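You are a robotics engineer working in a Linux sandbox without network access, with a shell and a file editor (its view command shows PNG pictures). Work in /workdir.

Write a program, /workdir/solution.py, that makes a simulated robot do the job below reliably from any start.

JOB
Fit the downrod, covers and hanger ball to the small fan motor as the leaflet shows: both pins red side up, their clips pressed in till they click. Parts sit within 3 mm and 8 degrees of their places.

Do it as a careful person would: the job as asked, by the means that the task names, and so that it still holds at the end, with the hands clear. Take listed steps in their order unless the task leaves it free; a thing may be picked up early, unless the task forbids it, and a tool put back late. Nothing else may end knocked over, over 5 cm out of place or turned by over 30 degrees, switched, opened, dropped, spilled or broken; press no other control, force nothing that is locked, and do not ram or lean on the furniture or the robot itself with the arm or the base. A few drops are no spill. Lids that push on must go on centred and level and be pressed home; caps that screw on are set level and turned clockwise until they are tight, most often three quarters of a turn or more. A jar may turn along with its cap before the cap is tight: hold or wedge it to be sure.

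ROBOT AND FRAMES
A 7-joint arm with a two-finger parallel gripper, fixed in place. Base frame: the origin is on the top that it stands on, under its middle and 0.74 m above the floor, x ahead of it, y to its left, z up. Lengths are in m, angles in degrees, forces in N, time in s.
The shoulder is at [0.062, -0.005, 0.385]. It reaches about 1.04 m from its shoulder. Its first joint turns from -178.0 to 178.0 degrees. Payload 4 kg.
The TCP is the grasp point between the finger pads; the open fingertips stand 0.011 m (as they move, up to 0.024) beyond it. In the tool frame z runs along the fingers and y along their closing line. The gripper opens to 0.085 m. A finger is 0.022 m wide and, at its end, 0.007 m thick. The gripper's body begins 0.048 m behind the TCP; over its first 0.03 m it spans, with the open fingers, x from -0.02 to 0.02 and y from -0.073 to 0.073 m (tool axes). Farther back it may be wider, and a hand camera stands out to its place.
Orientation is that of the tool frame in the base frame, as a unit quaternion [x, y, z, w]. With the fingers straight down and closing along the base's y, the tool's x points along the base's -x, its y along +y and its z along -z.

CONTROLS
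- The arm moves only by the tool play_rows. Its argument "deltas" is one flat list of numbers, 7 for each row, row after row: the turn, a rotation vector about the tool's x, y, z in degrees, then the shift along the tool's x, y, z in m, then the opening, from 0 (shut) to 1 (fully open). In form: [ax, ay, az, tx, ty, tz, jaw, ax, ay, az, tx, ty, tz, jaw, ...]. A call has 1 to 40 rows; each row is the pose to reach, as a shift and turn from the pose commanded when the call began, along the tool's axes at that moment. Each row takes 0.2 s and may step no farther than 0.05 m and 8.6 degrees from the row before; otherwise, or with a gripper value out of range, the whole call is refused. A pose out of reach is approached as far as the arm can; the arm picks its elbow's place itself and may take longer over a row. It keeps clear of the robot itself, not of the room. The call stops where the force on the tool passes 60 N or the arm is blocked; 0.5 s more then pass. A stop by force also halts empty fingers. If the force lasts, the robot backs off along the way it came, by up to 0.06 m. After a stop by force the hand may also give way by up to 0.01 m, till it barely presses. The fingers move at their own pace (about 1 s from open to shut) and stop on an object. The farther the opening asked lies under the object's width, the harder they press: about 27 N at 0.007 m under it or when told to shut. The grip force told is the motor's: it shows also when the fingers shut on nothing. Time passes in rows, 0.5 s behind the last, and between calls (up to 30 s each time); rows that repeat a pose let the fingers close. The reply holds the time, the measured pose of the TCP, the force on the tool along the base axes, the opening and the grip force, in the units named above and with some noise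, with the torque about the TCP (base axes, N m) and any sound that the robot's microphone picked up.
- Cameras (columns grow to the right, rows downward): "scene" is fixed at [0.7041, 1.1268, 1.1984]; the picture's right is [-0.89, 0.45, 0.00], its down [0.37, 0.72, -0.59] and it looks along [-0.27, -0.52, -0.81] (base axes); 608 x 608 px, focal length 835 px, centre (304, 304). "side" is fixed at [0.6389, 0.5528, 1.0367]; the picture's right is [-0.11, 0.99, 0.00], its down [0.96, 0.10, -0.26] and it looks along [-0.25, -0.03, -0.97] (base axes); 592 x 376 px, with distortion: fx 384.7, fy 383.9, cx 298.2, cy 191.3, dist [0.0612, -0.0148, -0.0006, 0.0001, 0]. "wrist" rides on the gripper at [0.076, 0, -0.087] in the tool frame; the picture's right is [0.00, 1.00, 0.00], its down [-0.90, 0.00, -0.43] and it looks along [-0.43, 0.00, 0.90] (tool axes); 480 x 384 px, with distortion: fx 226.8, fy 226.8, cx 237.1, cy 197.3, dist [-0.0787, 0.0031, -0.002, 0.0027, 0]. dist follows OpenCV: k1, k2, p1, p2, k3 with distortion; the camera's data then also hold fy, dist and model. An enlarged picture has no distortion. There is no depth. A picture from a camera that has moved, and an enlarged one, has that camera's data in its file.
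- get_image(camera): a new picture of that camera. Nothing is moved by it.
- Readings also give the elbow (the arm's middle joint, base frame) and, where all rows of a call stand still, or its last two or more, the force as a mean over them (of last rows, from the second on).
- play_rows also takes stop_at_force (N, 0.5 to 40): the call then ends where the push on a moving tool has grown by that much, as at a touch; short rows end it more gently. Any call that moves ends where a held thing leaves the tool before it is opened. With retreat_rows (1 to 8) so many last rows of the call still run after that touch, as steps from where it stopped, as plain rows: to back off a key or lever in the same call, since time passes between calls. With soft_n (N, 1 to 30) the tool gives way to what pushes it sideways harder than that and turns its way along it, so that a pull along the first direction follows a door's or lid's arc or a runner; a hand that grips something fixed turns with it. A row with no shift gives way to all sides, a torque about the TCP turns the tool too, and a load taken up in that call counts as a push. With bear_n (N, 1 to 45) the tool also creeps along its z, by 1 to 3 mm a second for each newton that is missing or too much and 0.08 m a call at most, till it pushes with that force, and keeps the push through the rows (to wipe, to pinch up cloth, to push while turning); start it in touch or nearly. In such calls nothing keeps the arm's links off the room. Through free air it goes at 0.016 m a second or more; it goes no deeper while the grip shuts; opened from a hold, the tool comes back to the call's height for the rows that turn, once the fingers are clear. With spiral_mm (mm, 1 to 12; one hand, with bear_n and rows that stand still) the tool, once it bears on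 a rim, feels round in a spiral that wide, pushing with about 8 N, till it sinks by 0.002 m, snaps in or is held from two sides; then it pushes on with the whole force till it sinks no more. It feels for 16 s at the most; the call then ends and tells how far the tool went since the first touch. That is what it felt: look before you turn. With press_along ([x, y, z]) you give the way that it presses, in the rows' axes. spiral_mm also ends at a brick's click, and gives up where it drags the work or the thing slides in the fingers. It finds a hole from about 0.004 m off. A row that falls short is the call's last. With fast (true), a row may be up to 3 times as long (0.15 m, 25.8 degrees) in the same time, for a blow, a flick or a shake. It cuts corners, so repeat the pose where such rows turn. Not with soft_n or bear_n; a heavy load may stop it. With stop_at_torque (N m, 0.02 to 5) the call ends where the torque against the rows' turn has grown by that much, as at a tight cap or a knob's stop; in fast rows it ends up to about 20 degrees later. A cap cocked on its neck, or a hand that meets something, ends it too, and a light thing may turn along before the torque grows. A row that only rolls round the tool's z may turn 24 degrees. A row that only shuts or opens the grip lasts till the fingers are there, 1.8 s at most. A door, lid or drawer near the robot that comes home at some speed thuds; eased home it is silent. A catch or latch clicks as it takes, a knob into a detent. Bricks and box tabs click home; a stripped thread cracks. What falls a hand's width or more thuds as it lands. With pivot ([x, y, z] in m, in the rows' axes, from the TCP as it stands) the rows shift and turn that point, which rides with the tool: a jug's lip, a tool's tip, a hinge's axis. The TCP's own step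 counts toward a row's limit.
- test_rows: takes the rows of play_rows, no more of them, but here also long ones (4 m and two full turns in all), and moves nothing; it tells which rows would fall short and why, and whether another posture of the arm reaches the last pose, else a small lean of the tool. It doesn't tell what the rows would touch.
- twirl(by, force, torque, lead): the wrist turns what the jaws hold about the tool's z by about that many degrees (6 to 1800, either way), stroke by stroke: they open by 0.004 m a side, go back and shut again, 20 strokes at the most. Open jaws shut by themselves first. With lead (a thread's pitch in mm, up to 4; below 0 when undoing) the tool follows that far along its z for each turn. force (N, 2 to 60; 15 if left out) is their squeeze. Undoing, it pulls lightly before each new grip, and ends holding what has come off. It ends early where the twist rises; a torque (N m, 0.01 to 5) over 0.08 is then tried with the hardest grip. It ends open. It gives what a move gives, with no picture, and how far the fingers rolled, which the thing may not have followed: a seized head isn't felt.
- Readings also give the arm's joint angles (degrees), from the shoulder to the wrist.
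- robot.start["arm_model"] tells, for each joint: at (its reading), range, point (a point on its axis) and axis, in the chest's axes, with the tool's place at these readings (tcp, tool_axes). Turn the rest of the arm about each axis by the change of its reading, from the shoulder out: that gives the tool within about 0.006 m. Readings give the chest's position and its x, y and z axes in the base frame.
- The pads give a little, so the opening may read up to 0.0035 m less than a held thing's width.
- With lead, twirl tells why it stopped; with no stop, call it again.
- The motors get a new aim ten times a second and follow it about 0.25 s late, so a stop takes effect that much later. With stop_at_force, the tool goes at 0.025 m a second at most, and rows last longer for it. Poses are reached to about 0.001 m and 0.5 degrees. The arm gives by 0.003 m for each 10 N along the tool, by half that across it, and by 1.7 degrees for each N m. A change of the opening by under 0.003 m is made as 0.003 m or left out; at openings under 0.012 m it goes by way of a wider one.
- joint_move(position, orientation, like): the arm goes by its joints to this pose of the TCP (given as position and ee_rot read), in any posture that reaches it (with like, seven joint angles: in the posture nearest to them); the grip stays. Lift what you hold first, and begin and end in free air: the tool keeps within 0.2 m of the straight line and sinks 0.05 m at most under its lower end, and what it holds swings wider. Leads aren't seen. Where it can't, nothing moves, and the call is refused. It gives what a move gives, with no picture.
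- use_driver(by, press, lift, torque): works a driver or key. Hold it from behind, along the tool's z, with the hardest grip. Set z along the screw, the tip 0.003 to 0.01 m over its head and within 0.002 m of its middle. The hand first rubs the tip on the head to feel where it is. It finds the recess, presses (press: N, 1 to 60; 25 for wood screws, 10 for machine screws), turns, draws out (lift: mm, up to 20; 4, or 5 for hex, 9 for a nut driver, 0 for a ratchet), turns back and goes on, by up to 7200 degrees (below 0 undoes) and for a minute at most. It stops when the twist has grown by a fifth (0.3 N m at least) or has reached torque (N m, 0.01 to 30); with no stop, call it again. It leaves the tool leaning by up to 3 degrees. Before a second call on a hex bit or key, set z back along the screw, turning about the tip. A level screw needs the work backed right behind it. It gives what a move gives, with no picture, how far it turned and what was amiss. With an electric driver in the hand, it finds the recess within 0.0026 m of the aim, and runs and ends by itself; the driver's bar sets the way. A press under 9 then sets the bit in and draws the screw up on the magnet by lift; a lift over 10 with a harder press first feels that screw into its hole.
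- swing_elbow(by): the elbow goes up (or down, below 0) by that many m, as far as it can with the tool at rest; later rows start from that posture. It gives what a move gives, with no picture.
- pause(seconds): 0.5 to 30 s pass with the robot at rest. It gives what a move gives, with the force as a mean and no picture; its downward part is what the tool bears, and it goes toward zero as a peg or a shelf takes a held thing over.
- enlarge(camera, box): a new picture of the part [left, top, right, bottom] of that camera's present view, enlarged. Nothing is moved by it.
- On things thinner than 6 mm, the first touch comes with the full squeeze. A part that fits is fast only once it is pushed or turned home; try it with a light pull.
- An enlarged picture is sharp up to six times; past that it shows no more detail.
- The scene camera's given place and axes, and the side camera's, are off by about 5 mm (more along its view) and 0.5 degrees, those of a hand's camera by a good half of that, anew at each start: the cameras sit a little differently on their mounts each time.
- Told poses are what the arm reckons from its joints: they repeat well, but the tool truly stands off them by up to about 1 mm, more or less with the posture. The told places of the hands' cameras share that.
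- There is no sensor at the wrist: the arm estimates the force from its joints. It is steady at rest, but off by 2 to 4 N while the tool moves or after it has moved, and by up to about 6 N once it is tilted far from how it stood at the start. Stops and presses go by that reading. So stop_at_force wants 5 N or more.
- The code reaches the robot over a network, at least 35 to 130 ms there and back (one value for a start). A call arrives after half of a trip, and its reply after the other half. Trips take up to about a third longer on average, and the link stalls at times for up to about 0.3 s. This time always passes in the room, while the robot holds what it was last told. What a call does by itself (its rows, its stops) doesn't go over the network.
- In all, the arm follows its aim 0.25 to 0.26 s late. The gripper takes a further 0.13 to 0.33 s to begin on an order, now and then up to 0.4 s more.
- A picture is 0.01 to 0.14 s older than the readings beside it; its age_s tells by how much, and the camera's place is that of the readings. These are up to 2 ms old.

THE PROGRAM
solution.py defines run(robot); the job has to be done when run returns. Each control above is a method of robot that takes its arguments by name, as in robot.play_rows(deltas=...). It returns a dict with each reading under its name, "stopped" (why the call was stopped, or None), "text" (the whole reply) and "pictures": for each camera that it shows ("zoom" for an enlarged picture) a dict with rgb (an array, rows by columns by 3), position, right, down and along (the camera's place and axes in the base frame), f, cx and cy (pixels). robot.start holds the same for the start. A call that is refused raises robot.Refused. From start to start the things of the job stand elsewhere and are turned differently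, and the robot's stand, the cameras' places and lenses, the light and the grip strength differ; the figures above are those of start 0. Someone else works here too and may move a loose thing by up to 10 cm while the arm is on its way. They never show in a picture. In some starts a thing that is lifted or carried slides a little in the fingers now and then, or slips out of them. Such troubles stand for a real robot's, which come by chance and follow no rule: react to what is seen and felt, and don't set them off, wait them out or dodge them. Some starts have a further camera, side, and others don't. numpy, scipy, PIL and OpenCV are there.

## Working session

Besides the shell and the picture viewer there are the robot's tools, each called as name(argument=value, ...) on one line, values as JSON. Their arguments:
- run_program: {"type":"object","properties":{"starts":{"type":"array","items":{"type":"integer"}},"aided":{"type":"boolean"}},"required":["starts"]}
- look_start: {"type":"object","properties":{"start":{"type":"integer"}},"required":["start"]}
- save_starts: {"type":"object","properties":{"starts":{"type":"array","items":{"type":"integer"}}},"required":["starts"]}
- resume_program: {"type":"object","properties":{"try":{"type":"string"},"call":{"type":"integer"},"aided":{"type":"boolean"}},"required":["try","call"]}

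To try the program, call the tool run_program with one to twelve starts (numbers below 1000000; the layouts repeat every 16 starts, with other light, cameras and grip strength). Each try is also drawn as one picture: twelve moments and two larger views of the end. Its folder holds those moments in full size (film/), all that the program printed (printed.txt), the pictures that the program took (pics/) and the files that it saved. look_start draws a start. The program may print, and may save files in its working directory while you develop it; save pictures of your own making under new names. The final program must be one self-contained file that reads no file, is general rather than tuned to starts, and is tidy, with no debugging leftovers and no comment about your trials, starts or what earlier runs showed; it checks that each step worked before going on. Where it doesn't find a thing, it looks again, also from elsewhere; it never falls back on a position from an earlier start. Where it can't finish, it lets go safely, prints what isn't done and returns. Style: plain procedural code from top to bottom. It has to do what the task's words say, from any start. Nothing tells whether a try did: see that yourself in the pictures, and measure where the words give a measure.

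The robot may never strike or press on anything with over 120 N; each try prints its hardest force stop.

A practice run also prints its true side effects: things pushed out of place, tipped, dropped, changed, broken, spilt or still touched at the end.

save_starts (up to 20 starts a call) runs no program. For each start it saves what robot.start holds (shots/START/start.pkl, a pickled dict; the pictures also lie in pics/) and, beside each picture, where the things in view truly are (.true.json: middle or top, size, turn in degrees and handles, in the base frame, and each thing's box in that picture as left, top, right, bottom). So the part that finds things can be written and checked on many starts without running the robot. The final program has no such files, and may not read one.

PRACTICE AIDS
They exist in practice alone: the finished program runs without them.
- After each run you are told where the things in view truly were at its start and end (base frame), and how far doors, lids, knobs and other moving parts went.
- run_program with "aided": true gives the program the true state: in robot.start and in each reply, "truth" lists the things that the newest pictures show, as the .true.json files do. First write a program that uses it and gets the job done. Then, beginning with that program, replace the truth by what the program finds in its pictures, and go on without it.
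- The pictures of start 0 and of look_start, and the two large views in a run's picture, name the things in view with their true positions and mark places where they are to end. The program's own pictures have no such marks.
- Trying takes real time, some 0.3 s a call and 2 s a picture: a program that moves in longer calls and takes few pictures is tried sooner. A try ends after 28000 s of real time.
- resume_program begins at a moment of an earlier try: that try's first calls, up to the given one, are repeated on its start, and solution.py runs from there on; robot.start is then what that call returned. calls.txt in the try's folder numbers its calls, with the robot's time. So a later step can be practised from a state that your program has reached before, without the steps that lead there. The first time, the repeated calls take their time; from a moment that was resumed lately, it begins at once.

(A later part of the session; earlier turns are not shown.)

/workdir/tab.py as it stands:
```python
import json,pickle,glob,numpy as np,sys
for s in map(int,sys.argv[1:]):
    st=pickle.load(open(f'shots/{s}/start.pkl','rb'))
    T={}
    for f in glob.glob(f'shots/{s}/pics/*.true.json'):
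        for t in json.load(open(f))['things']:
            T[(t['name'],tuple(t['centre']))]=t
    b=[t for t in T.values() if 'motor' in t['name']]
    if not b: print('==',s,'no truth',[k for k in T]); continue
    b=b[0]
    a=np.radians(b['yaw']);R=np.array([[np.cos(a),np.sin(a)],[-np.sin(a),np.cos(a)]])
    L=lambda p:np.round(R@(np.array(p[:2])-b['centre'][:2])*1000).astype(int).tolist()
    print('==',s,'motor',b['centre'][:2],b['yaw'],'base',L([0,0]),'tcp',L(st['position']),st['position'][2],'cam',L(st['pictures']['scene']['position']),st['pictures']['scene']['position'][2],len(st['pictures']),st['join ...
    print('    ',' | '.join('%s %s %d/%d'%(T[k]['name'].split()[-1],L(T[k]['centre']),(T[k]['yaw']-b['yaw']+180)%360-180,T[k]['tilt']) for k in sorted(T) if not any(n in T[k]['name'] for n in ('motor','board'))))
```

```bash
cd /workdir && cat src/c_vision.py src/f_kit.py
```

```text
# ---------------------------------------------------------------- fitting outlines to pictures

def doubt(body, spread, axes=np.eye(4)):
    """Takes the body's pose as known but for this spread along and about the axes, which are given in its own frame."""
    R, p = axes[:3, :3], axes[:3, 3]
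    motions = np.block([[R, np.radians(np.cross(p, R.T)).T], [np.zeros((3, 3)), R]]) * spread
    body.update(prior=body["T"].copy(), trust=inverse(motions @ motions.T))
    if body["shape"] and body["shape"].get("plain"):
        body["trust"][5, 5] += 100   # nothing shows how it is turned about its axis
    return body


def estimate(T, spread, shape=None, held=False):
    """A pose that fitting may improve. That of a held thing is given in the tool frame."""
    return doubt(dict(T=T.copy(), shape=shape, held=held), spread)


def rely_on(body, slack):
    """Takes the last fit as what is known of the pose from now on, with some slack."""
    body.update(prior=body["T"].copy(), trust=inverse(body["scatter"] + np.diag(np.square(slack))))


def camera_pose(picture):
    T = shift(1000 * np.asarray(picture["position"]))
    axes = np.column_stack([picture["right"], picture["down"], picture["along"]])
    T[:3, :3] = Rotation.from_matrix(axes).as_matrix()
    return T


def make_view(picture, camera):
    """An undistorted picture with all that is needed to project into it."""
    f, cx, cy = picture["f"], picture["cx"] - 0.5, picture["cy"] - 0.5
    rgb = np.ascontiguousarray(picture["rgb"], np.uint8)
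    if picture.get("dist") is not None:
        lens = np.array([[f, 0, cx], [0, picture.get("fy", f), cy], [0, 0, 1]])
        rgb = cv2.undistort(rgb, lens, np.asarray(picture["dist"], float), None,
                            np.array([[f, 0, cx], [0, f, cy], [0, 0, 1]]))
    soft = cv2.GaussianBlur(np.sqrt(rgb.astype(np.float32) + 8), (0, 0), 0.8)
    gx, gy = (cv2.Scharr(soft, -1, i, 1 - i) / 32 for i in (1, 0))
    told = camera_pose(picture)
    return dict(camera=camera, rgb=rgb, gx=gx, gy=gy, f=f, centre=np.array([cx, cy]), told=told,
                grain=max(0.03, 2.5 * float(np.percentile(np.linalg.norm(gx, axis=2), 40))),
                lens=rig["lens"][camera], drift=estimate(rig["drift"], [0.7] * 3 + [0.1] * 3), links=links(rig["joints"], 14),
                tool=told @ inverse(rig["mount"]) if camera == "wrist" else rig["tool"].copy(), width=rig["width"])


def true_tool(view):
    """Where the tool stood; the drift is what the arm's own reckoning is off by."""
    return view["tool"] @ view["drift"]["T"]


def eye_pose(view):
    return (true_tool(view) @ rig["mount"] if view["camera"] == "wrist" else view["told"]) @ view["lens"]["T"]


def project(view, points):
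    local = carry(inverse(eye_pose(view)), points)
    return view["f"] * local[..., :2] / np.maximum(local[..., 2:], 1.0) + view["centre"]


def on_plane(view, pixels, height):
    """Where the rays through these pixels meet a level plane."""
    eye = eye_pose(view)
    flat = (np.asarray(pixels, float) - view["centre"]) / view["f"]
    rays = flat @ eye[:3, :2].T + eye[:3, 2]
    return eye[:3, 3] + rays * (height - eye[2, 3]) / np.minimum(rays[..., 2:], -1e-3)


def in_picture(view, pixels, border=2):
    rows, columns = view["rgb"].shape[:2]
    return np.all((pixels >= border) & (pixels <= np.array([columns, rows]) - 1 - border), axis=-1)


def sample(image, pixels):
    """Bilinear samples at a two-dimensional array of pixels."""
    return cv2.remap(image, pixels.astype(np.float32), None, cv2.INTER_LINEAR)


def placed(body, view):
    return true_tool(view) @ body["T"] if body["held"] else body["T"]


def hidden(points, eye, shape, T):
    """Which points a shape standing at T hides from the eye."""
    back = inverse(T)
    points = carry(back, points)
    sight = carry(back, eye) - points
    rays = unit(sight)
    middle, radius = shape["bound"]
    nearest = np.sum((middle - points) * rays, axis=1)
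    half = np.sqrt(np.maximum(radius ** 2 + nearest ** 2 - np.sum((middle - points) ** 2, axis=1), 0))
    first, last = np.maximum(nearest - half, 0.5), np.minimum(nearest + half, np.linalg.norm(sight, axis=1) - 25)
    meets = np.flatnonzero((half > 0) & (last > first))
    steps = first[meets, None] + (last - first)[meets, None] * np.linspace(0, 1, 70) ** 1.3
    covered = np.zeros(len(points), bool)
    covered[meets] = shape["solid"](points[meets, None] + steps[..., None] * rays[meets, None]).any(axis=1)
    return covered


def in_sight(view, points, bodies):
    """The indices of the points that lie in the picture and that neither the robot nor these bodies hide."""
    eye = eye_pose(view)[:3, 3]
    seen = np.flatnonzero(in_picture(view, project(view, points)))
    if view["camera"] == "scene":
        off_ray = np.cross(unit(points[seen] - eye)[:, None], view["links"] - eye)
        nearer = np.linalg.norm(view["links"] - eye, axis=1) < np.linalg.norm(points[seen] - eye, axis=1)[:, None]
        seen = seen[~np.any(nearer & (np.linalg.norm(off_ray, axis=2) < 50), axis=1)]
        seen = seen[~hidden(points[seen], eye, STAND, np.eye(4))]
    hand = hand_shape(view["width"] if view["width"] > 3 else -2)   # nothing is made out through a mere slit
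    for shape, pose in [(b["shape"], placed(b, view)) for b in bodies] + [(hand, true_tool(view))]:
        seen = seen[~hidden(points[seen], eye, shape, pose)]
    return seen


def outline(view, body, others=()):
    """Points and tangents, in the body's frame, of the edges that the view should show."""
    T = placed(body, view)
    points, tangents = edges_from(body["shape"], carry(inverse(T), eye_pose(view)[:3, 3]))
    seen = in_sight(view, carry(T, points), [body] + [other for other in others if other is not body])
    return points[seen], tangents[seen]


def pixels_and_normals(view, body, points, tangents):
    T = placed(body, view)
    pixels = project(view, carry(T, points))
    along = unit(project(view, carry(T, points + 0.1 * tangents)) - pixels)
    return pixels, along[:, ::-1] * [1, -1]


def pixels_per_mm(view, body):
    return view["f"] / np.linalg.norm(carry(placed(body, view), body["shape"]["bound"][0]) - eye_pose(view)[:3, 3])


def sides(view, body):
    """How many pixels beside the outline its edges lie: a wire has two."""
    half = WIRE / 2 * pixels_per_mm(view, body)
    return (-half, half) if "wire" in body["shape"] else (0.0,)


def edge_strength(view, pixels, normals, offsets):
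    """Contrast across the outline, at these offsets along each normal, in units of the picture's grain."""
    total = 0
    for aside in (-1.2, 0, 1.2):
        spots = (pixels + aside * normals[:, ::-1] * [-1, 1])[:, None] + offsets[:, None] * normals[:, None]
        total = total + sample(view["gx"], spots) * normals[:, :1, None] + sample(view["gy"], spots) * normals[:, 1:, None]
    return np.linalg.norm(total, axis=2) / (3 * view["grain"])


def nearest_edges(view, body, pixels, normals, reach):
    """For each outline point the offset of the likeliest edge within reach, and how clear it is (0 to 1)."""
    offsets, halves = np.arange(-np.ceil(reach) - 1, np.ceil(reach) + 2), sides(view, body)
    strength = np.prod([edge_strength(view, pixels, normals, offsets + h) for h in halves], axis=0) ** (1 / len(halves))
    before, here, after = strength[:, :-2], strength[:, 1:-1], strength[:, 2:]
    clear = np.where((here >= before) & (here > after), here ** 2 / (here ** 2 + 2.5), 0)
    best = np.argmax(clear * here ** 0.3 * np.exp(-(offsets[1:-1] / reach) ** 2), axis=1)
    a, b, c, clear = (v[np.arange(len(best)), best] for v in (before, here, after, clear))
    return offsets[1:-1][best] + np.clip((c - a) / np.maximum(4 * b - 2 * a - 2 * c, 1e-6), -0.5, 0.5), clear


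def support(view, body, others=(), reach=1.6):
    """The share of the body's outline in sight that lies on edges of the picture, and the share that is in sight."""
    points, tangents = outline(view, body, others)
    if len(points) < 12:
        return 0.0, 0.0
    offsets, clear = nearest_edges(view, body, *pixels_and_normals(view, body, points, tangents), reach)
    return float(np.mean(clear * (np.abs(offsets) <= reach))), min(1.0, len(points) / len(body["shape"]["lines"]))


def edge_maps(view):
    """For twelve directions, how clearly an edge crosses each near every pixel."""
    if "maps" not in view:
        xx, xy, yy = (np.sum(view[a] * view[b], axis=2) for a, b in (("gx", "gx"), ("gx", "gy"), ("gy", "gy")))
        energy = xx + yy
        sharp = energy / (energy + 0.6 * cv2.dilate(energy, np.ones((3, 3))) + 5 * view["grain"] ** 2) / (energy + 1e-9)
        view["maps"] = []
        for a in np.arange(12) * np.pi / 12:
            c, s = float(np.cos(a)), float(np.sin(a))
            along = c * c * xx + 2 * c * s * xy + s * s * yy
            response = 1.6 * sharp * along * (along / (energy + 1e-9)) ** 4
            view["maps"].append(cv2.GaussianBlur(cv2.dilate(response, np.ones((2, 2))), (0, 0), 1.0))
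    return view["maps"]


def colour_maps(view):
    """How well every pixel matches each of the parts' colours."""
    if "colours" not in view:
        r, g, b = np.moveaxis(cv2.GaussianBlur(view["rgb"].astype(np.float32) + 4, (0, 0), 0.8), -1, 0)

        def between(value, none, full):
            return np.clip((value - none) / (full - none), 0, 1)

        grey = between(g / b, 1.48, 1.34) * between(r / g, 0.8, 0.9) * between(r / g, 1.25, 1.15)
        black = between(g, 150, 105) * between(g - r, 12, 6) * between(r - b, 40, 25)
        view["colours"] = dict(grey=grey, other=1 - grey, white=grey * between(g, 60, 110), black=black,
                               red=between(r / g, 1.25, 1.7) * between(g / b, 2.0, 1.6),
                               brass=between(g / b, 1.6, 2.1) * between(r / g, 0.95, 1.05))
    return view["colours"]


def patches(part, T, eye):
    """The colours and points by which a part standing at T is known from the eye."""
    sight = unit(carry(inverse(T), eye))
    return [(colour, carry(T, points)) for colour, points, facing in PAINT[part] if facing is None or sight @ facing > 0.3]


def slide(maps, pixels, reach):
    """The mean of each map at its pixel, for every shift of the pixels by up to reach."""
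    side = 2 * reach + 1
    total = np.zeros((side, side), np.float32)
    for image, (u, v) in zip(maps, (np.floor(pixels + 1).astype(int) - reach).tolist()):
        window = image[max(v, 0):max(v + side, 0), max(u, 0):max(u + side, 0)]
        if window.size:
            total[max(-v, 0):max(-v, 0) + window.shape[0], max(-u, 0):max(-u, 0) + window.shape[1]] += window
    return total / max(len(pixels), 1)


def shift_scores(view, body, pixels, normals, reach):
    """How well an outline lies on the edges when shifted by each step up to reach pixels."""
    maps = [edge_maps(view)[k] for k in np.round(np.arctan2(normals[:, 1], normals[:, 0]) / np.pi * 12).astype(int) % 12]
    return np.mean([slide(maps, pixels + half * normals, reach) for half in sides(view, body)], axis=0)


def best_shift(view, body, pixels, normals, reach):
    reach = int(np.ceil(reach))
    score = shift_scores(view, body, pixels, normals, reach)
    steps = np.arange(-reach, reach + 1) / reach
    row, column = np.unravel_index(np.argmax(score * (1 - 0.1 * (steps ** 2 + steps[:, None] ** 2))), score.shape)
    return np.array([column - reach, row - reach], float)


def solve(matches, unknowns, tolerance):
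    """Moves the unknown poses so that the matched outline points fall on their edges."""
    where = {id(u): slice(6 * i, 6 * i + 6) for i, u in enumerate(unknowns)}
    for _ in range(3):
        errors = [inverse(u["prior"]) @ u["T"] for u in unknowns]
        H = block_diag(*[u["trust"] for u in unknowns])
        g = H @ np.concatenate([np.r_[E[:3, 3], turn_vector(E)] for E in errors])
        for view, body, points, normals, targets, clear in matches:
            T = inverse(eye_pose(view)) @ placed(body, view)
            local = carry(T, points)
            flat = local[:, :2] / local[:, 2:]
            miss = np.sum((view["f"] * flat + view["centre"] - targets) * normals, axis=1)
            pull = view["f"] / local[:, 2:] * np.c_[normals, -np.sum(flat * normals, axis=1)]
            J = np.zeros((len(points), len(g)))
            to_tool = inverse(true_tool(view)) @ eye_pose(view)
            drifts = int(body["held"]) - int(view["camera"] == "wrist")
            for u, way, at in ((body, pull @ T[:3, :3], points), (view["lens"], -pull, local),
                               (view["drift"], drifts * pull @ to_tool[:3, :3].T, carry(to_tool, local))):
                if id(u) in where:
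                    J[:, where[id(u)]] = np.c_[way, np.radians(np.cross(at, way))]
            noise = 0.3 ** 2 + (0.1 * pixels_per_mm(view, body)) ** 2
            weight = clear / (1 + (miss / tolerance) ** 2) ** 2 * 16 / (len(points) + 40) / noise
            H += J.T @ (J * weight[:, None])
            g += J.T @ (miss * weight)
        scatter = inverse(H)
        step = -scatter @ g
        for u in unknowns:
            part = where[id(u)]
            u.update(T=u["T"] @ shift(step[part][:3]) @ turn(step[part][3:]), scatter=scatter[part, part])


def fit(pairs, unknowns, search=0.0, others=(), reaches=(9, 6, 4, 2.5, 2)):
    """Fits the unknowns to pairs of a view and a body, after a coarse search over so many mm.

    Returns each pair's support and share in sight."""
    for step, reach in enumerate(([None] if search else []) + list(reaches)):
        if step % 2 == 0 or search and step == 1:
            outlines = [(view, body, *outline(view, body, others)) for view, body in pairs]
        matches = []
        for view, body, points, tangents in outlines:
            if len(points) >= 12:
                pixels, normals = pixels_and_normals(view, body, points, tangents)
                if reach is None:
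                    jump, clear = best_shift(view, body, pixels, normals, search * pixels_per_mm(view, body)), 0.5
                else:
                    offsets, clear = nearest_edges(view, body, pixels, normals, reach)
                    jump = offsets[:, None] * normals
                matches.append((view, body, points, normals, pixels + jump, clear))
        solve(matches, unknowns, 0.7 * (reach or 1e3))
    return np.array([support(view, body, others) for view, body in pairs])


# ---------------------------------------------------------------- finding the kit

def kit_from_colour(views):
    """The pose at which the green board, with the motor standing on it, best matches the views."""
    pitch, axis = 6.0, np.arange(-1250.0, 1251.0, 6.0)
    x, y = np.meshgrid(axis, axis)
    layers = []
    for height in (BOARD_TOP, 45.0):
        green = np.zeros(x.shape, np.float32)
        for view in views:
            pixels = project(view, np.dstack([x, y, np.full(x.shape, height)]))
            r, g, b = np.moveaxis(sample(view["rgb"], pixels).astype(np.float32) + 3, -1, 0)
            green += np.where((g > 1.12 * r) & (g > 1.18 * b), 1.0, -0.3) * in_picture(view, pixels) * (r + g + b > 15)
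        layers.append(np.clip(green, -0.3, 1))
    u, v = np.meshgrid(*[np.arange(-75, 76) * pitch] * 2)
    motor = cv2.filter2D(layers[1], -1, -2 * (np.hypot(u, v) < 98).astype(np.float32))
    best = (-np.inf, None)
    for yaw in range(0, 360, 3):
        outside = SHAPES["board"]["distance"](carry(turn(Z, -yaw), np.dstack([u, v, np.full(u.shape, BOARD_TOP)])))
        pattern = np.where(outside <= 0, np.hypot(u, v) > 150, -1.5 * (outside < 40)).astype(np.float32)
        _, score, _, (column, row) = cv2.minMaxLoc(cv2.filter2D(layers[0], -1, pattern) + motor)
        if score > best[0]:
            best = score, shift(axis[column], axis[row], 0) @ turn(Z, yaw)
    return best[1]


def place_kit(T):
    for name in ("motor", "board", "holders"):
        things[name] = estimate(T, [4, 4, 0.3, 0.03, 0.03, 0.5], SHAPES[name])


def outward(point):
    """The azimuth that points away from the robot."""
    return heading(point - rig["arm"]["points"][0])


def over(x, y):
    """Brings the wrist camera high over a point of the kit frame, with the fingers out of the way."""
    point = carry(kit(), [x, y, BOARD_TOP])
    look_from(point - 115 * turn(Z, outward(point))[:3, 0], outward(point), -10, 460)
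    return point


def find_kit():
    """Finds the board and the motor on it; where the guess is not borne out, looks from further places."""
    views = [snapshot("scene"), snapshot("wrist")]
    for azimuth in (0, 50, -50, 100, -100):
        place_kit(kit_from_colour(views))
        board = doubt(things["board"], [30, 30, 0.3, 0.03, 0.03, 4])
        try:
            over(0, -30)
            views.append(snapshot("wrist"))
            found = fit([(views[-1], board)], [board, rig["lens"]["wrist"]], 40, [things["motor"]])[0, 0]
            if found > 0.5:
                return place_kit(board["T"])
        except Trouble:
            pass
        things.clear()
        travel(turn(Z, azimuth) @ shift(480, 0, 420) @ hand_turn(0, -20))
        views.append(snapshot("wrist"))
    raise Trouble("the kit was not found")


def calibrate():
    """Measures how both cameras really sit, on the coupling and on the fingers."""
    motor, board, lens = things["motor"], things["board"], rig["lens"]
    coupling, pairs = carry(kit(), [0, 0, 105]), []
    set_jaws(50)
    for azimuth in (-80, 0, 80):
        T = shift(coupling + [0, 0, 80]) @ hand_turn(outward(coupling) + azimuth)
        glide(T) if pairs else travel(T)
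        pairs.append((close_up("wrist", coupling, 90), motor))
    unknowns = [motor, lens["wrist"]] + [view["drift"] for view, _ in pairs]
    fit(pairs, unknowns, 15)
    for opening in (50, 14):
        set_jaws(opening)
        view = close_up("wrist", carry(rig["tool"], [6, 0, 0]), max(45, opening + 25))
        pairs.append((view, estimate(np.eye(4), [1] * 6, fingers_shape(view["width"]), held=True)))
    found = fit(pairs, unknowns, 2)
    if found[:, 0].min() < 0.6:
        raise Trouble("the motor's coupling was not recognised")
    place_kit(motor["T"])
    set_jaws(FULL_OPENING)


def calibrate_scene_camera():
    """Measures how the scene camera really stands, on the board and the coupling."""
    lens, motor = rig["lens"]["scene"], things["motor"]
    pairs = [(snapshot("scene"), things["board"])]
    fit(pairs, [lens], 30, [motor])
    pairs.append((close_up("scene", carry(kit(), [0, 0, 105]), 90), motor))
    fit(pairs, [lens], 8, [motor])
    rely_on(lens, [0.7, 0.7, 1.5, 0.02, 0.02, 0.1])
```

```bash
cd /workdir && cat src/d_arm.py; cat t/trace.py t/full.py t/resume.py
```

```text
# ---------------------------------------------------------------- the arm's postures and clearance

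def chain(joints):
    """The tool's pose, and each joint's point and axis, at these joint angles."""
    arm, T = rig["arm"], np.eye(4)
    points, axes = [], []
    for point, axis, change in zip(arm["points"], arm["axes"], joints - arm["at"]):
        points.append(carry(T, point))
        axes.append(T[:3, :3] @ axis)
        step = turn(axis, change)
        step[:3, 3] = point - step[:3, :3] @ point
        T = T @ step
    return T @ arm["tool"], np.array(points), np.array(axes)


def beyond_range(joints, margin):
    low, high = rig["arm"]["range"].T
    return joints - np.clip(joints, low + margin, high - margin)


def settle(goal, joints, limits=1.0):
    """Joint angles near the given ones that reach the goal, elbow up and off the joints' ends; None if there are none."""
    for _ in range(40):
        T, points, axes = chain(joints)
        miss = np.r_[T[:3, 3] - goal[:3, 3], 5 * turn_vector(T @ inverse(goal))]
        over = beyond_range(joints, np.array([25, 3, 25, 6, 25, 10, 25]))
        J = np.vstack([np.radians(np.cross(axes, T[:3, 3] - points)).T, 5 * axes.T,
                       0.02 * np.eye(7)[2], 0.1 * limits * np.diag(over != 0), 0.03 * np.eye(7)])
        step = np.linalg.lstsq(J, -np.r_[miss, 0.02 * joints[2], 0.1 * limits * over, np.zeros(7)], rcond=None)[0]
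        joints = joints + step * min(1.0, 20 / (np.abs(step).max() + 1e-9))
        if np.abs(step).max() < 0.3:
            break
    return joints if np.linalg.norm(miss) < 4 and not (limits and beyond_range(joints, 2.5).any()) else None


def stretch(T):
    """How far the wrist is from the shoulder with the tool at T."""
    return float(np.linalg.norm(carry(T, rig["arm"]["wrist"]) - rig["arm"]["points"][1]))


def in_reach(T, spare=6.0):
    return 0.37 * rig["arm"]["span"] < stretch(T) < rig["arm"]["span"] - spare


def postures(goal, near):
    """The postures that reach the goal, the easiest first."""
    if not in_reach(goal, 2.0):
        return []
    outward = heading(carry(goal, rig["arm"]["wrist"]) - rig["arm"]["points"][0])
    plain = settle(goal, np.array([outward, 40, 0, 80, 5, 50, wrapped(heading(goal[:3, 0]) - outward)]), limits=0)
    if plain is None:
        return []
    found = []
    for seed in (wrapped(plain), wrapped(plain * [1, 1, 1, 1, 1, -1, 1] + [0, 0, 0, 0, 180, 0, 180])):
        others = [seed - 360 * np.sign(seed[k]) * np.eye(7)[k] for k in (4, 6) if abs(seed[k]) > 150]
        found += [q for q in (settle(goal, s) for s in [seed] + others) if q is not None and arm_clearance(q) > 0]
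    return sorted(found, key=lambda q: 2 * abs(q[2]) + 0.4 * abs(q[4]) + 0.6 * np.abs(q - near).max())


def kit():
    return things["board"]["T"]


def room_clearance(points):
    """How far points of the kit frame are from the leaflet, the wiring boxes beside the board and the wall."""
    x, y, z = points.T
    leaflet = np.max([np.abs(x) - 265, z - 270, 0.87 * (140 - y) + 0.5 * z], axis=0)
    return np.min([leaflet, np.max([405 - x, 40 - y, z - 45], axis=0), 470 - y], axis=0)


def clearance(points, without=()):
    """The least distance from these points to what stands on the table."""
    if "motor" not in things:
        return float(points[:, 2].min() - 240)
    least = min(room_clearance(carry(inverse(kit()), points)).min(), STAND["distance"](points).min())
    if "table" not in without:
        least = min(least, points[:, 2].min())
    for name, thing in things.items():
        if name not in without and not thing["held"] and not thing.get("lost"):
            middle, radius = thing["shape"]["bound"]
            near = points[np.linalg.norm(points - carry(thing["T"], middle), axis=1) < radius + max(least, 0)]
            if len(near):
                least = min(least, thing["shape"]["distance"](carry(inverse(thing["T"]), near)).min())
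    return float(least)


def links(joints, count):
    """Points along the middle of the upper arm, the forearm and the wrist."""
    T, points, _ = chain(joints)
    corners = [points[1], points[3], points[5], carry(T, [0, 0, -180])]
    return np.vstack([np.linspace(a, b, count) for a, b in zip(corners, corners[1:])])


def arm_clearance(joints):
    return clearance(links(joints, 6)) - 50


def hand_points(width):
    """Points all over the hand and what it holds, in the tool frame."""
    load = [carry(t["T"], t["shape"]["skin"]) for t in things.values() if t["held"]]
    return np.vstack([hand_shape(width)["skin"]] + load)


# ---------------------------------------------------------------- moving

def take_reading(reply):
    T = shift(1000 * np.asarray(reply["position"]))
    T[:3, :3] = Rotation.from_quat(reply["ee_rot"]).as_matrix()
    rig.update(tool=T, width=1000 * reply["width"], joints=np.array(reply["joint angles"], float),
               force=np.array(reply["force"], float), still=False)
    rig["heard"] = rig.get("heard", "") + str(reply.get("heard") or "")
    return reply


def set_up(robot):
    start, model = robot.start, robot.start["arm_model"]
    things.clear()
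    rig.clear()
    take_reading(start)
    chest = shift(1000 * np.asarray(start["chest position"]))
    chest[:3, :3] = np.transpose(start["chest axes"])
    tool = shift(1000 * np.asarray(model["tcp"]))
    tool[:3, :3] = Rotation.from_matrix(np.transpose(model["tool_axes"])).as_matrix()
    tool = chest @ tool
    points = carry(chest, 1000 * np.asarray(model["point"]))
    rig["arm"] = dict(points=points, axes=unit(np.asarray(model["axis"]) @ chest[:3, :3].T), tool=tool,
                      at=np.array(model["at"]), range=np.array(model["range"], float), wrist=carry(inverse(tool), points[5]),
                      span=np.linalg.norm(points[3] - points[1]) + np.linalg.norm(points[5] - points[3]))
    rig["arm"]["range"][1, 0] = -6.0   # farther back the upper arm comes near the pole
    rig.update(robot=robot, aim=tool.copy(), opening=FULL_OPENING, drift=np.eye(4), still=True,
               cameras=start["pictures"], mount=inverse(tool) @ camera_pose(start["pictures"]["wrist"]),
               lens=dict(wrist=estimate(np.eye(4), [3, 3, 4, 0.3, 0.3, 0.3]),
                         scene=estimate(np.eye(4), [5, 5, 10, 0.5, 0.5, 0.5])))


def held():
    return next((name for name, thing in things.items() if thing["held"]), None)


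def check_grip(reply):
    """Notices when the held part is no longer between the fingers."""
    name = held()
    if name and ("left the tool" in str(reply["stopped"]) or rig["width"] < max(0.5, things[name]["gripped"] - 4)):
        things[name].update(T=rig["tool"] @ things[name]["T"], held=False, lost=True)
        raise Trouble(f"the {name} slipped out of the fingers")


def steps_through(poses, pace):
    """Steps of pace mm that lead from the first pose straight through the others."""
    steps = []
    for last, goal in zip(poses, poses[1:]):
        D = inverse(last) @ goal
        count = int(max(np.linalg.norm(D[:3, 3]) / pace, np.linalg.norm(turn_vector(D)) / min(7.0, 2 * pace))) + 1
        steps += [last @ shift(D[:3, 3] * k / count) @ turn(turn_vector(D), k / count) for k in range(1, count + 1)]
    return steps


def rows_of(poses):
    offsets = [inverse(rig["aim"]) @ T for T in poses]
    return [float(v) for D in offsets for v in (*turn_vector(D), *D[:3, 3] / 1000, rig["opening"] / FULL_OPENING)]


def glide(*goals, pace=25.0, dwell=0, **how):
    """Moves in straight lines through the goals. Returns why the move stopped early, or None."""
    steps = steps_through([rig["aim"], *goals], pace) + [goals[-1]] * dwell
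    for first in range(0, len(steps), 40):
        poses = steps[first:first + 40]
        reply = take_reading(rig["robot"].play_rows(deltas=rows_of(poses), **how))
        distance, angle = apart(rig["tool"], poses[-1])
        stopped = reply["stopped"] or ("it fell short" if distance > 20 or angle > 6 else None)
        rig["aim"] = (rig["tool"] if stopped or "bear_n" in how else poses[-1]).copy()
        check_grip(reply)
        if stopped:
            return stopped
    return None


def set_jaws(opening):
    """Orders an opening for the empty hand and waits for the fingers."""
    before, rig["opening"] = rig["width"], opening
    if abs(before - opening) > 1:
        glide(rig["aim"])
    for _ in range(3):
        if opening > before + 2 and abs(rig["width"] - opening) > 1.5:
            glide(rig["aim"], dwell=2)


def raised(T, height):
    """T lifted by so much, and drawn in or pushed out as far as the arm's reach asks."""
    T = shift(0, 0, height) @ T
    outward = unit((carry(T, rig["arm"]["wrist"]) - rig["arm"]["points"][1]) * [1, 1, 0])
    for _ in range(20 if height else 0):
        if not in_reach(T):
            T = shift(outward * (5 if stretch(T) < 0.6 * rig["arm"]["span"] else -5)) @ T
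    return T


def joint_path(first, last, step):
    return np.linspace(first, last, int(np.abs(last - first).max() / step) + 4)


def swing_is_clear(first, last, points):
    """Whether turning all joints evenly from one posture to the other keeps clear and near the straight line."""
    path = joint_path(first, last, 3)
    poses = [chain(q)[0] for q in path]
    track = np.array([T[:3, 3] for T in poses])
    line = np.linspace(track[0], track[-1], 20)
    if np.linalg.norm(track[:, None] - line, axis=2).min(axis=1).max() > 170:
        return False
    if track[:, 2].min() < min(track[0, 2], track[-1, 2]) - 40:
        return False
    if np.ptp(track[:, :2], axis=0).max() > 80 and min(carry(T, points)[:, 2].min() for T in poses) < OVER_LOOSE_PARTS:
        return False
    arm_room = min(0.0, arm_clearance(first) - 1)
    for T, q in zip(poses, path):
        from_ends = min(sum(apart(T, end)) for end in (poses[0], poses[-1]))
        if clearance(carry(T, points)) < min(18, 8 + from_ends / 5) or arm_clearance(q) < arm_room:
            return False
    return True


def climb(T, joints, level, points):
    """Poses from T up to this level, the hand getting more upright if it has to, and the last posture; None if barred."""
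    height = level - T[2, 3]
    if height <= 0:
        return [T], joints
    room, erect = min(3.0, clearance(carry(T, points)) - 0.5), turn_vector(aligning(T[:3, 2], -Z))
    for share in (0, 0.4, 0.8):
        poses = [T, raised(T, min(40.0, 0.4 * height)), raised(turned_about(T, T[:3, 3], turn(erect, share)), height)]
        end = settle_near(poses[-1], joints)
        if end is not None and not beyond_range(end, 2).any() and all(
                clearance(carry(step, points)) > room for step in steps_through(poses, 15)):
            return poses, end
    return None


def routes(goal):
    """Ways to the goal: the poses to rise through, the postures to swing through and the poses to come down through."""
    points, ends, climbs = hand_points(rig["width"]), postures(goal, rig["joints"]), {}
    for rank, hops in sorted(product(range(len(ends)), (1, 2, 3)), key=lambda pair: 1.5 * pair[0] + pair[1]):
        for level in (0, *range(130, 431, 30)):
            for T, joints in (rig["aim"], rig["joints"]), (goal, ends[rank]):
                if (level, *joints) not in climbs:
                    climbs[level, *joints] = climb(T, joints, level, points)
            up, down = climbs[level, *rig["joints"]], climbs[level, *ends[rank]]
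            stops = np.linspace(up[1], down[1], hops + 1) if up and down else []
            if len(stops) and all(swing_is_clear(p, q, points) for p, q in zip(stops, stops[1:])):
                yield up[0][1:], [(chain(q)[0], q) for q in stops[1:-1]] + [(down[0][-1], down[1])], down[0][-2::-1]
                break


def settle_near(goal, joints):
    """The posture in which a short straight move from these joint angles ends."""
    for _ in range(14):
        T, points, axes = chain(joints)
        miss, over = np.r_[T[:3, 3] - goal[:3, 3], 5 * turn_vector(T @ inverse(goal))], beyond_range(joints, 4)
        J = np.vstack([np.radians(np.cross(axes, T[:3, 3] - points)).T, 5 * axes.T, np.diag(over != 0), 0.3 * np.eye(7)])
        step = np.linalg.lstsq(J, -np.r_[miss, over, np.zeros(7)], rcond=None)[0]
        joints = joints + step * min(1.0, 12 / (np.abs(step).max() + 1e-9))
    return joints if np.linalg.norm(miss) < 5 else None


def swing(T, joints):
    """Turns the joints to this pose and posture; if that is refused, goes by rows or in halves. Returns whether the arm could."""
    robot = rig["robot"]
    try:
        reply = take_reading(robot.joint_move(position=(T[:3, 3] / 1000).tolist(), like=joints.tolist(),
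                                              orientation=Rotation.from_matrix(T[:3, :3]).as_quat().tolist()))
        rig["aim"] = T.copy() if apart(rig["tool"], T)[0] < 5 else rig["tool"].copy()
        check_grip(reply)
        stopped = reply["stopped"]
    except robot.Refused:
        poses = [chain(q)[0] for q in joint_path(rig["joints"], joints, 12)[1:-1]] + [T]
        if "fall short" in robot.test_rows(deltas=rows_of(poses))["text"]:
            half, before = (joints - rig["joints"]) / 2, rig["joints"]
            if np.abs(half).max() < 30 or not swing(chain(before + half)[0], before + half):
                return False
            return np.abs(before + half - rig["joints"]).max() < 25 and swing(T, joints)
        stopped = glide(*poses)
    rig["drift"] = np.eye(4)
    if stopped:
        raise Trouble("the arm was stopped on its way")
    return True


def stand_tall():
    """Lifts the hand high and turns it upright. Returns whether that changed anything."""
    points = hand_points(rig["width"])
    up = climb(rig["aim"], rig["joints"], 350, points)
    if up is None:
        return False
    top = up[0][-1]
    upright = raised(turned_about(top, top[:3, 3], aligning(top[:3, 2], -Z)), 20)
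    if sum(apart(upright, rig["aim"])) < 30 or any(clearance(carry(T, points)) < 15 for T in steps_through([top, upright], 15)):
        return False
    glide(*up[0][1:], upright)
    return True


def travel(goal):
    """Goes to the goal over everything that stands on the table; where there is no way, from higher up."""
    for _ in range(6):
        start = rig["aim"]
        for up, hops, down in routes(goal):
            if up:
                glide(*up)
            if all(swing(T, joints) for T, joints in hops):
                if down:
                    glide(*down)
                if apart(goal, rig["tool"])[0] < 6:
                    return
            if rig["aim"] is not start:
                break
        else:
            if not stand_tall():
                break
    raise Trouble("the arm found no clear way")


# ---------------------------------------------------------------- taking pictures

def come_to_rest():
    if not rig["still"]:
        check_grip(take_reading(rig["robot"].pause(seconds=0.6)))
        rig["still"] = True


def snapshot(camera):
    come_to_rest()
    return make_view(rig["robot"].get_image(camera=camera)["pictures"][camera], camera)


def enlargement(camera, box):
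    come_to_rest()
    return rig["robot"].enlarge(camera=camera, box=[int(v) for v in np.round(box)])["pictures"]["zoom"]


def close_up(camera, point, size):
    """An enlarged view that takes in about size mm around a point."""
    come_to_rest()
    whole = rig["cameras"][camera]
    told = rig["tool"] @ rig["mount"] if camera == "wrist" else camera_pose(whole)
    local = carry(inverse(told @ rig["lens"][camera]["T"]), point)
    flat = np.clip(local[:2] / max(local[2], 1.0), -1.3, 1.3)
    bend = whole["dist"][0] if whole.get("dist") is not None else 0.0
    frame = np.array(whole["rgb"].shape[1::-1], float)
    half = frame / 2 * np.clip(size * whole["f"] / max(local[2], 1.0) / frame[1], 1 / 6, 0.9)
    middle = np.clip(whole["f"] * flat * (1 + bend * flat @ flat) + [whole["cx"], whole["cy"]], half, frame - half)
    view = make_view(enlargement(camera, np.r_[middle - half, middle + half]), camera)
    if camera == "wrist":
        rig["tool"] = view["tool"].copy()
    return view


def mosaic():
    """One sharp view of all that the wrist camera sees beyond the fingers, put together from four enlargements."""
    frame = np.tile(rig["cameras"]["wrist"]["rgb"].shape[1::-1], 2)
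    pictures = [enlargement("wrist", frame * [u, v, u + 0.37, v + 0.37]) for u in (0.15, 0.48) for v in (0, 0.33)]
    f = pictures[0]["f"]
    starts = np.array([(-p["cx"] * f / p["f"], -p["cy"] * f / p["f"]) for p in pictures])
    ends = starts + [frame[:2] * f / p["f"] for p in pictures]
    corner = np.sort(starts, axis=0)[1]
    size = tuple((np.sort(ends, axis=0)[-2] - corner).astype(int).tolist())
    total, weights = 0.0, 0.0
    for picture, start in zip(pictures, starts):
        k, rgb = f / picture["f"], np.ascontiguousarray(picture["rgb"])
        into = np.c_[k * np.eye(2), start - corner + (k - 1) / 2]
        ramps = [np.minimum(np.arange(n), np.arange(n)[::-1]).clip(0, 25) ** 2 + 1.0 for n in rgb.shape[:2]]
        weight = cv2.warpAffine(np.outer(*ramps).astype(np.float32), into, size)[..., None] + 1e-6
        total = total + weight * cv2.warpAffine(rgb, into, size, borderMode=cv2.BORDER_REPLICATE)
        weights = weights + weight
    return make_view(dict(pictures[0], rgb=total / weights + 0.5, cx=-corner[0], cy=-corner[1]), "wrist")


def looking_at(point, azimuth, lean, distance):
    """The tool's pose that puts the point in the middle of the wrist picture."""
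    return shift(point) @ hand_turn(azimuth, lean) @ shift(-carry(rig["mount"], [0, 0, distance]))


def can_stand(T, room, width=None, without=()):
    points = carry(T, hand_points(rig["width"] if width is None else width))
    return in_reach(T) and clearance(points, without) > room and bool(postures(T, rig["joints"]))


def look_from(point, azimuth, lean, distance):
    """Brings the wrist camera to look at the point, as nearly from the given side as the arm and the room allow."""
    options = [(abs(a) / 3 + abs(b) + c / 3, a, b, c) for a in range(-180, 180, 15)
               for b in range(-50, 41, 10) for c in (0, 30, 70, 120, 180) if abs(lean + b) <= 56]
    poses = (looking_at(point, azimuth + a, lean + b, distance + c) for _, a, b, c in sorted(options))
    for T in islice((T for T in poses if can_stand(T, 22)), 0, 60, 20):
        with suppress(Trouble):
            return travel(T)
    raise Trouble("the camera can't be brought there")




# ======== development tracing
import pickle, time, traceback
np.set_printoptions(precision=1, suppress=True, linewidth=200)
_log = [None]; _n = [0]; _t0 = time.time()
def log(*a):
    if _log[0] is None: _log[0] = open('log.txt', 'a', buffering=1)
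    print(*a, file=_log[0])
def pose_text(T):
    return '%s %s' % (np.round(T[:3, 3], 1), np.round(Rotation.from_matrix(T[:3, :3]).as_euler('ZYX', degrees=True), 1))
def in_kit(T):
    return inverse(kit()) @ T if 'motor' in things else T
class Traced:
    def __init__(s, robot): s.r = robot; s.start = robot.start; s.Refused = robot.Refused; s.n = 0
    def __getattr__(s, name):
        def call(**k):
            extra = {a: b for a, b in k.items() if a not in ('deltas', 'position', 'orientation', 'like')}
            try: r = getattr(s.r, name)(**k)
            except s.Refused as e:
                log('  REFUSED', name, e, np.round(k.get('like', 0))); raise
            s.n += 1
            if 'position' in r:
                T = shift(1000 * np.array(r['position'])); T[:3, :3] = Rotation.from_quat(r['ee_rot']).as_matrix()
                known = ('stopped', 'text', 't', 'position', 'ee_rot', 'force', 'wrist_torque', 'width', 'grasp_force', 'joint angles', 'elbow', "joints allow a turn about the tool's z of", 'chest position', 'chest axes', 'truth', 'pictures')
                log(' #%d' % s.n, name[:5], extra or '', 't', r['t'], pose_text(in_kit(T)), 'F', in_kit(np.eye(4))[:3, :3] @ r['force'], 'w', round(r['width'] * 1000, 1), ('STOP ' + r['stopped'][11:50]) if r['stopped'] else '', {a: b for a, b in r.items() if a not in known and a != 'mean force' and not a.startswith('stopped')} or '', np.round(r['joint angles']).astype(int) if name == 'joint_move' else '')
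            else: log(' #%d' % s.n, name, k.get('camera', r['text'][:200]))
            if 'truth' in r: rig['truth'] = r['truth']
            return r
        return call
_make_view = make_view
def make_view(picture, camera):
    v = _make_view(picture, camera); _n[0] += 1; v['id'] = _n[0]
    with open('view%03d.pkl' % _n[0], 'wb') as f:
        pickle.dump(dict(picture={k: (cv2.imencode('.png', np.asarray(x).astype(np.uint8))[1] if k == 'rgb' else x) for k, x in picture.items()}, camera=camera, joints=rig['joints'], arm=rig['arm'], tool=rig['tool'], width=rig['width'], mount=rig['mount'], drift=rig['drift'], call=getattr(rig['robot'], 'n', 0),
                         lens={k: l['T'] for k, l in rig['lens'].items()}, things={k: (t['T'], t['held']) for k, t in things.items()}, truth=rig.get('truth')), f)
    log('   view', _n[0], camera)
    return v

def checkpoint(label):
    n = rig['robot'].n
    state = dict(rig={k: v for k, v in rig.items() if k != 'robot' and not isinstance(k, tuple)}, things={k: {a: b for a, b in t.items() if a != 'shape'} for k, t in things.items()}, n=n, view=_n[0])
    pickle.dump(state, open('state%03d.pkl' % n, 'wb')); log('==== checkpoint', label, 'call', n)
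def restore(robot, run, n):
    state = pickle.load(open('/workdir/runs/%s/state%03d.pkl' % (run, n), 'rb'))
    rig.clear(); things.clear(); rig.update(state['rig'], robot=Traced(robot)); rig['robot'].n = state['n']; _n[0] = state['view']
    for k, t in state['things'].items(): things[k] = dict(t, shape=SHAPES[k.split()[-1]])
    log('restored', run, n, 'off by', np.array(robot.start['position']) * 1000 - rig['tool'][:3, 3] if 'position' in robot.start else '')

def _wrap(name, after):
    f = globals()[name]
    def g(*a, **k):
        t = time.process_time(); before = {n: th['T'] for n, th in things.items()}
        r = f(*a, **k)
        try: after(r, before, time.process_time() - t, *a, **k)
        except Exception as e: log('trace hook failed', name, repr(e))
        return r
    globals()[name] = g
_last = {}
_wrap('fit', lambda r, b, t, *a, **k: _last.update(found=r.round(2).tolist()))
def _obs(r, before, t, views, free, fixed=()):
    log('OBSERVE', 'ok' if r > SEEN else 'BAD', free, list(fixed), '%.2f' % r, _last['found'][:2], 'drift', pose_text(rig['drift']))
    for n in free:
        m = ''
        if n in SEATS and SEATS[n][0] in things and misfit(n)[1] < 40: m = 'misfit %s' % np.round(misfit(n), 1)
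        log('     ', n, 'change', pose_text(inverse(before[n]) @ things[n]['T']), 'now', pose_text(in_kit(pose_of(n))), m)
_wrap('observe', _obs)
def _lik(r, before, t, views, name, guesses, resting=False):
    log('LIKELIEST', name, 'of', len(guesses), 'q %.2f colour %.2f' % r[:2], pose_text(inverse(things[name]['T']) @ r[2]['T'] if r[2]['held'] else in_kit(r[2]['T'])), 'cpu %.0f' % t)
_wrap('likeliest', _lik)
_wrap('recognise', lambda r, b, t, name, T, fallen=None: log('RECOGNISE', name, r, fallen, pose_text(in_kit(T)), 'cpu %.0f' % t))
_wrap('finds_it_slid', lambda r, b, t, name: log('SLID?', name, r))
_wrap('stations_of', lambda r, b, t, name: log('STATIONS', name, np.round(r[:2]).tolist()) if 'clip' in name else None)
_wrap('shows_clip', lambda r, b, t, name, s: log('shows', s[0], r))
def _plan(r, before, t, name, goals, relay=True):
    log('PLAN', name, 'cpu %.0f' % t, None if r is None else (pose_text(r[0]['T']), 'w %.0f cost %.0f' % (r[0]['width'], r[0]['cost']), 'place ' + pose_text(in_kit(r[2])) if r[2] is not None else 'direct short %.0f roll %.0f' % (r[1]['short'], r[1]['roll'])))
_wrap('plan_taking', _plan)
_wrap('calibrate', lambda *a: log('CALIBRATE', _last['found'], pose_text(rig['lens']['wrist']['T'])))
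_wrap('calibrate_scene_camera', lambda *a: log('SCENE', _last['found'], pose_text(rig['lens']['scene']['T'])))
_wrap('survey', lambda *a: checkpoint('survey'))
def _done(r, b, t, name):
    log('DONE', name, np.round(misfit(name), 1), pose_text(in_kit(pose_of(name)))); rig['done'] = rig.get('done', []) + [name]; checkpoint(name)
_wrap('fit_part', _done)
def _announce(name):
    f = globals()[name]
    def g(*a, **k):
        log('>>', name, *[x for x in a if isinstance(x, (str, float, int))]); return f(*a, **k)
    globals()[name] = g
for _f in ('pick', 'lift', 'lay_down', 'bring_in', 'slide_home', 'click_home', 'let_go', 'recover', 'put_aside', 'inspect_pin', 'find_hole', 'press_down', 'roll_upright', 'stand_tall', 'search'): _announce(_f)
def _trouble(self, *a): log('TROUBLE', *a); Exception.__init__(self, *a)
Trouble.__init__ = _trouble
_run = run
def run(robot):
    try: _run(Traced(robot))
    except Exception:
        log(traceback.format_exc()); print(traceback.format_exc()[-400:])
    log('END real', int(time.time() - _t0))
def run(robot):
    restore(robot, *open('/workdir/resume.txt').read().split()[:1], int(open('/workdir/resume.txt').read().split()[1]))
    try:
        for name in SEATS:
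            if name not in rig.get('done', []): fit_part(name)
    except Exception:
        log(traceback.format_exc()); print(traceback.format_exc()[-400:])
```

```bash
cd /workdir && grep -n "upper pin\|>> \|LIKELIEST\|TROUBLE\|PLAN\|view" runs/019_start165/log.txt | awk -F: '$1>0' | sed -n '1,60p' | cut -c1-220; echo ...; grep -n "DONE" runs/019_start165/log.txt
```

```text
2:   view 1 scene
4:   view 2 wrist
8:   view 3 wrist
13:   view 4 wrist
17:   view 5 wrist
21:   view 6 wrist
23:   view 7 wrist
27:   view 8 wrist
33:   view 9 scene
35:   view 10 scene
37:>> search
44:   view 11 wrist
46:   view 12 wrist
48:   view 13 scene
49:LIKELIEST cover of 4 q 0.84 colour 0.96 [350.4 -94.    8.4] [-45.   -0.1   0. ] cpu 1
52:   view 14 wrist
54:   view 15 scene
55:LIKELIEST rod of 1 q 0.96 colour 0.75 [176.   64.1   9.5] [25.4 -0.  -0.3] cpu 0
58:   view 16 wrist
60:   view 17 scene
61:LIKELIEST ball of 48 q 0.87 colour 0.96 [275.9  55.4   9.3] [-29.9   0.    0.1] cpu 3
64:   view 18 wrist
66:   view 19 scene
67:LIKELIEST lower pin of 56 q 0.94 colour 0.87 [238.2 107.2  15.9] [-12.4  -6.   -0.9] cpu 3
70:   view 20 wrist
72:   view 21 scene
73:LIKELIEST upper pin of 112 q 0.80 colour 0.88 [ 180.2 -203.4    8. ] [-34.6  10.9 -88.6] cpu 4
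74:RECOGNISE upper pin True False [ 184.5 -201.3   16.5] [-33.   -6.6 -90. ] cpu 5
81:   view 22 wrist
83:   view 23 wrist
85:   view 24 scene
86:LIKELIEST canopy of 1 q 0.92 colour 0.90 [-230.    62.4    8.6] [-45.    0.2   0.1] cpu 0
89:   view 25 wrist
91:   view 26 scene
92:LIKELIEST ring of 1 q 0.91 colour 1.00 [-400.3   -8.2   -0.5] [-45.    0.    0.1] cpu 0
95:PLAN rod cpu 4 ('[  0.    0.  148.5] [  0.   0. 180.]', 'w 21 cost 0', 'direct short 0 roll 0')
96:>> pick rod
101:   view 27 wrist
103:   view 28 scene
109:   view 29 wrist
111:   view 30 scene
116:>> lift rod
121:   view 31 wrist
123:   view 32 scene
126:>> bring_in rod
131:   view 33 wrist
133:   view 34 scene
137:   view 35 wrist
139:   view 36 scene
145:   view 37 wrist
147:   view 38 scene
153:   view 39 wrist
155:   view 40 scene
159:>> slide_home rod
163:   view 41 wrist
165:   view 42 scene
168:>> let_go rod
173:   view 43 wrist
175:   view 44 scene
180:PLAN lower pin cpu 2 None
...
178:DONE rod [-0.4  0.5  0.3] [ 0.4  0.6 90.6] [ 0.6 -0.1  0. ]
490:DONE lower pin [0.5 0.3 0.7] [ 16.7  -0.4 106.9] [0.7 0.4 0.4]
629:DONE lower clip [-0.3  0.8  2.7] [-19.5  -1.3  96.7] [-0.6 -0.6 -2.2]
735:DONE cover [-0.1  0.5  0.5] [ 0.  -0.2 81.6] [-0.7 -0.1  0. ]
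836:DONE ring [0.  0.5 0.5] [  1.3  -1.3 143.9] [-1.   0.3  0.1]
941:DONE canopy [0.6 0.3 1. ] [  1.3  -0.9 154.5] [-0.9 -0.9  0.7]
1032:DONE ball [0.1 1.  0.7] [  0.3  -0.4 194.8] [-0.2  0.2  0.1]
```

```bash
cd /workdir && cat lg.py ov.py t/crop.py; python3 tab.py 5
```

```text
# lg.py run pattern before after [nth]: compact log excerpt
import sys,re
L=[l.rstrip() for l in open(f'runs/{sys.argv[1]}/log.txt')]
out=[]
for l in L:
    if re.match(r' #\d+ (enlarge|get_image|pause)',l): continue
    if l.startswith('   view'):
        if out and out[-1].startswith('v'): out[-1]+=' '+l.split()[1]
        else: out.append('v'+l.split()[1])
        continue
    l=re.sub(r"\{'stop_at_force': (\d+)\}",r'S\1',l); l=re.sub(r'\s+',' ',l).replace('[ ','[').replace(' ]',']').replace('play_ ','').replace('. ',' ').replace('.]',']')
    out.append(l.strip())
hits=[i for i,l in enumerate(out) if re.search(sys.argv[2],l)]
i=hits[int(sys.argv[5]) if len(sys.argv)>5 else 0]
print('\n'.join(l[:190] for l in out[max(0,i-int(sys.argv[3])):i+int(sys.argv[4])+1]))
# ov.py run cols width names ids... : saved views with the outlines of the named things as believed when the picture was taken
import sys
from dev import *
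run,cols,w,names=sys.argv[1],int(sys.argv[2]),int(sys.argv[3]),[n.replace('_',' ') for n in sys.argv[4].split(',') if n!='-']
ims=[]
for n in sys.argv[5:]:
    v=view(run,int(n)); B={k:dict(T=T,held=h,shape=SHAPES[k.split()[-1]]) for k,(T,h) in v['things'].items()}
    ims.append(draw(v,[B[k] for k in names if k in B],scale=min(w/v['rgb'].shape[1],0.8*w/v['rgb'].shape[0]),others=list(B.values())))
tile(ims,cols,'v/a.png'); print('ok')
# crop.py name half_mm scale_to  run:id ... : crops round the part's point with and without outline
from dev import *
import sys
name=sys.argv[1].replace('_',' '); point=np.array(eval(sys.argv[2]),float); half=float(sys.argv[3]); top=[];bot=[]
for a in sys.argv[4:]:
    run,n=a.split(':'); v=view(run if '_' in run else '016_start'+run,int(n)); B={k:dict(T=T,held=h,shape=SHAPES[k.split()[-1]]) for k,(T,h) in v['things'].items()}
    b=B[name]; c=project(v,carry(placed(b,v),point)); r=half*pixels_per_mm(v,b); s=100/r
    M=np.array([[s,0,100-s*c[0]],[0,s,100-s*c[1]]]); im=cv2.warpAffine(v['rgb'],M,(200,200),flags=cv2.INTER_CUBIC); top.append(im.copy())
    P,_=outline(v,b,list(B.values()))
    for u in project(v,carry(placed(b,v),P)):
        x,y=(M@[*u,1]).round().astype(int)
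        if 0<=x<200 and 0<=y<200: im[y,x]=(255,0,255)
    cv2.putText(im,a,(2,12),0,.45,(0,255,255)); bot.append(im)
tile(top+bot,len(top),'v/a.png'); print('ok')
== 5 motor [0.511, 0.112] 45.0 base [-441, 282] tcp [-71, -116] 0.2825 cam [892, -449] 1.0302 3 [-38.5, 48.3, -68.1, 88.4, 45.9, 74.9, 144.7]
     cover [349, -94] -37/0 | pin [221, 111] -12/6 | pin [165, -194] -35/90 | leaflet [25, 276] 4/0 | ball [274, 55] -30/0 | downrod [175, 66] 25/0 | clip [-205, -112] 0/2 | ring [-401, -6] 9/0 | canopy [-231, 64] 146/0
```

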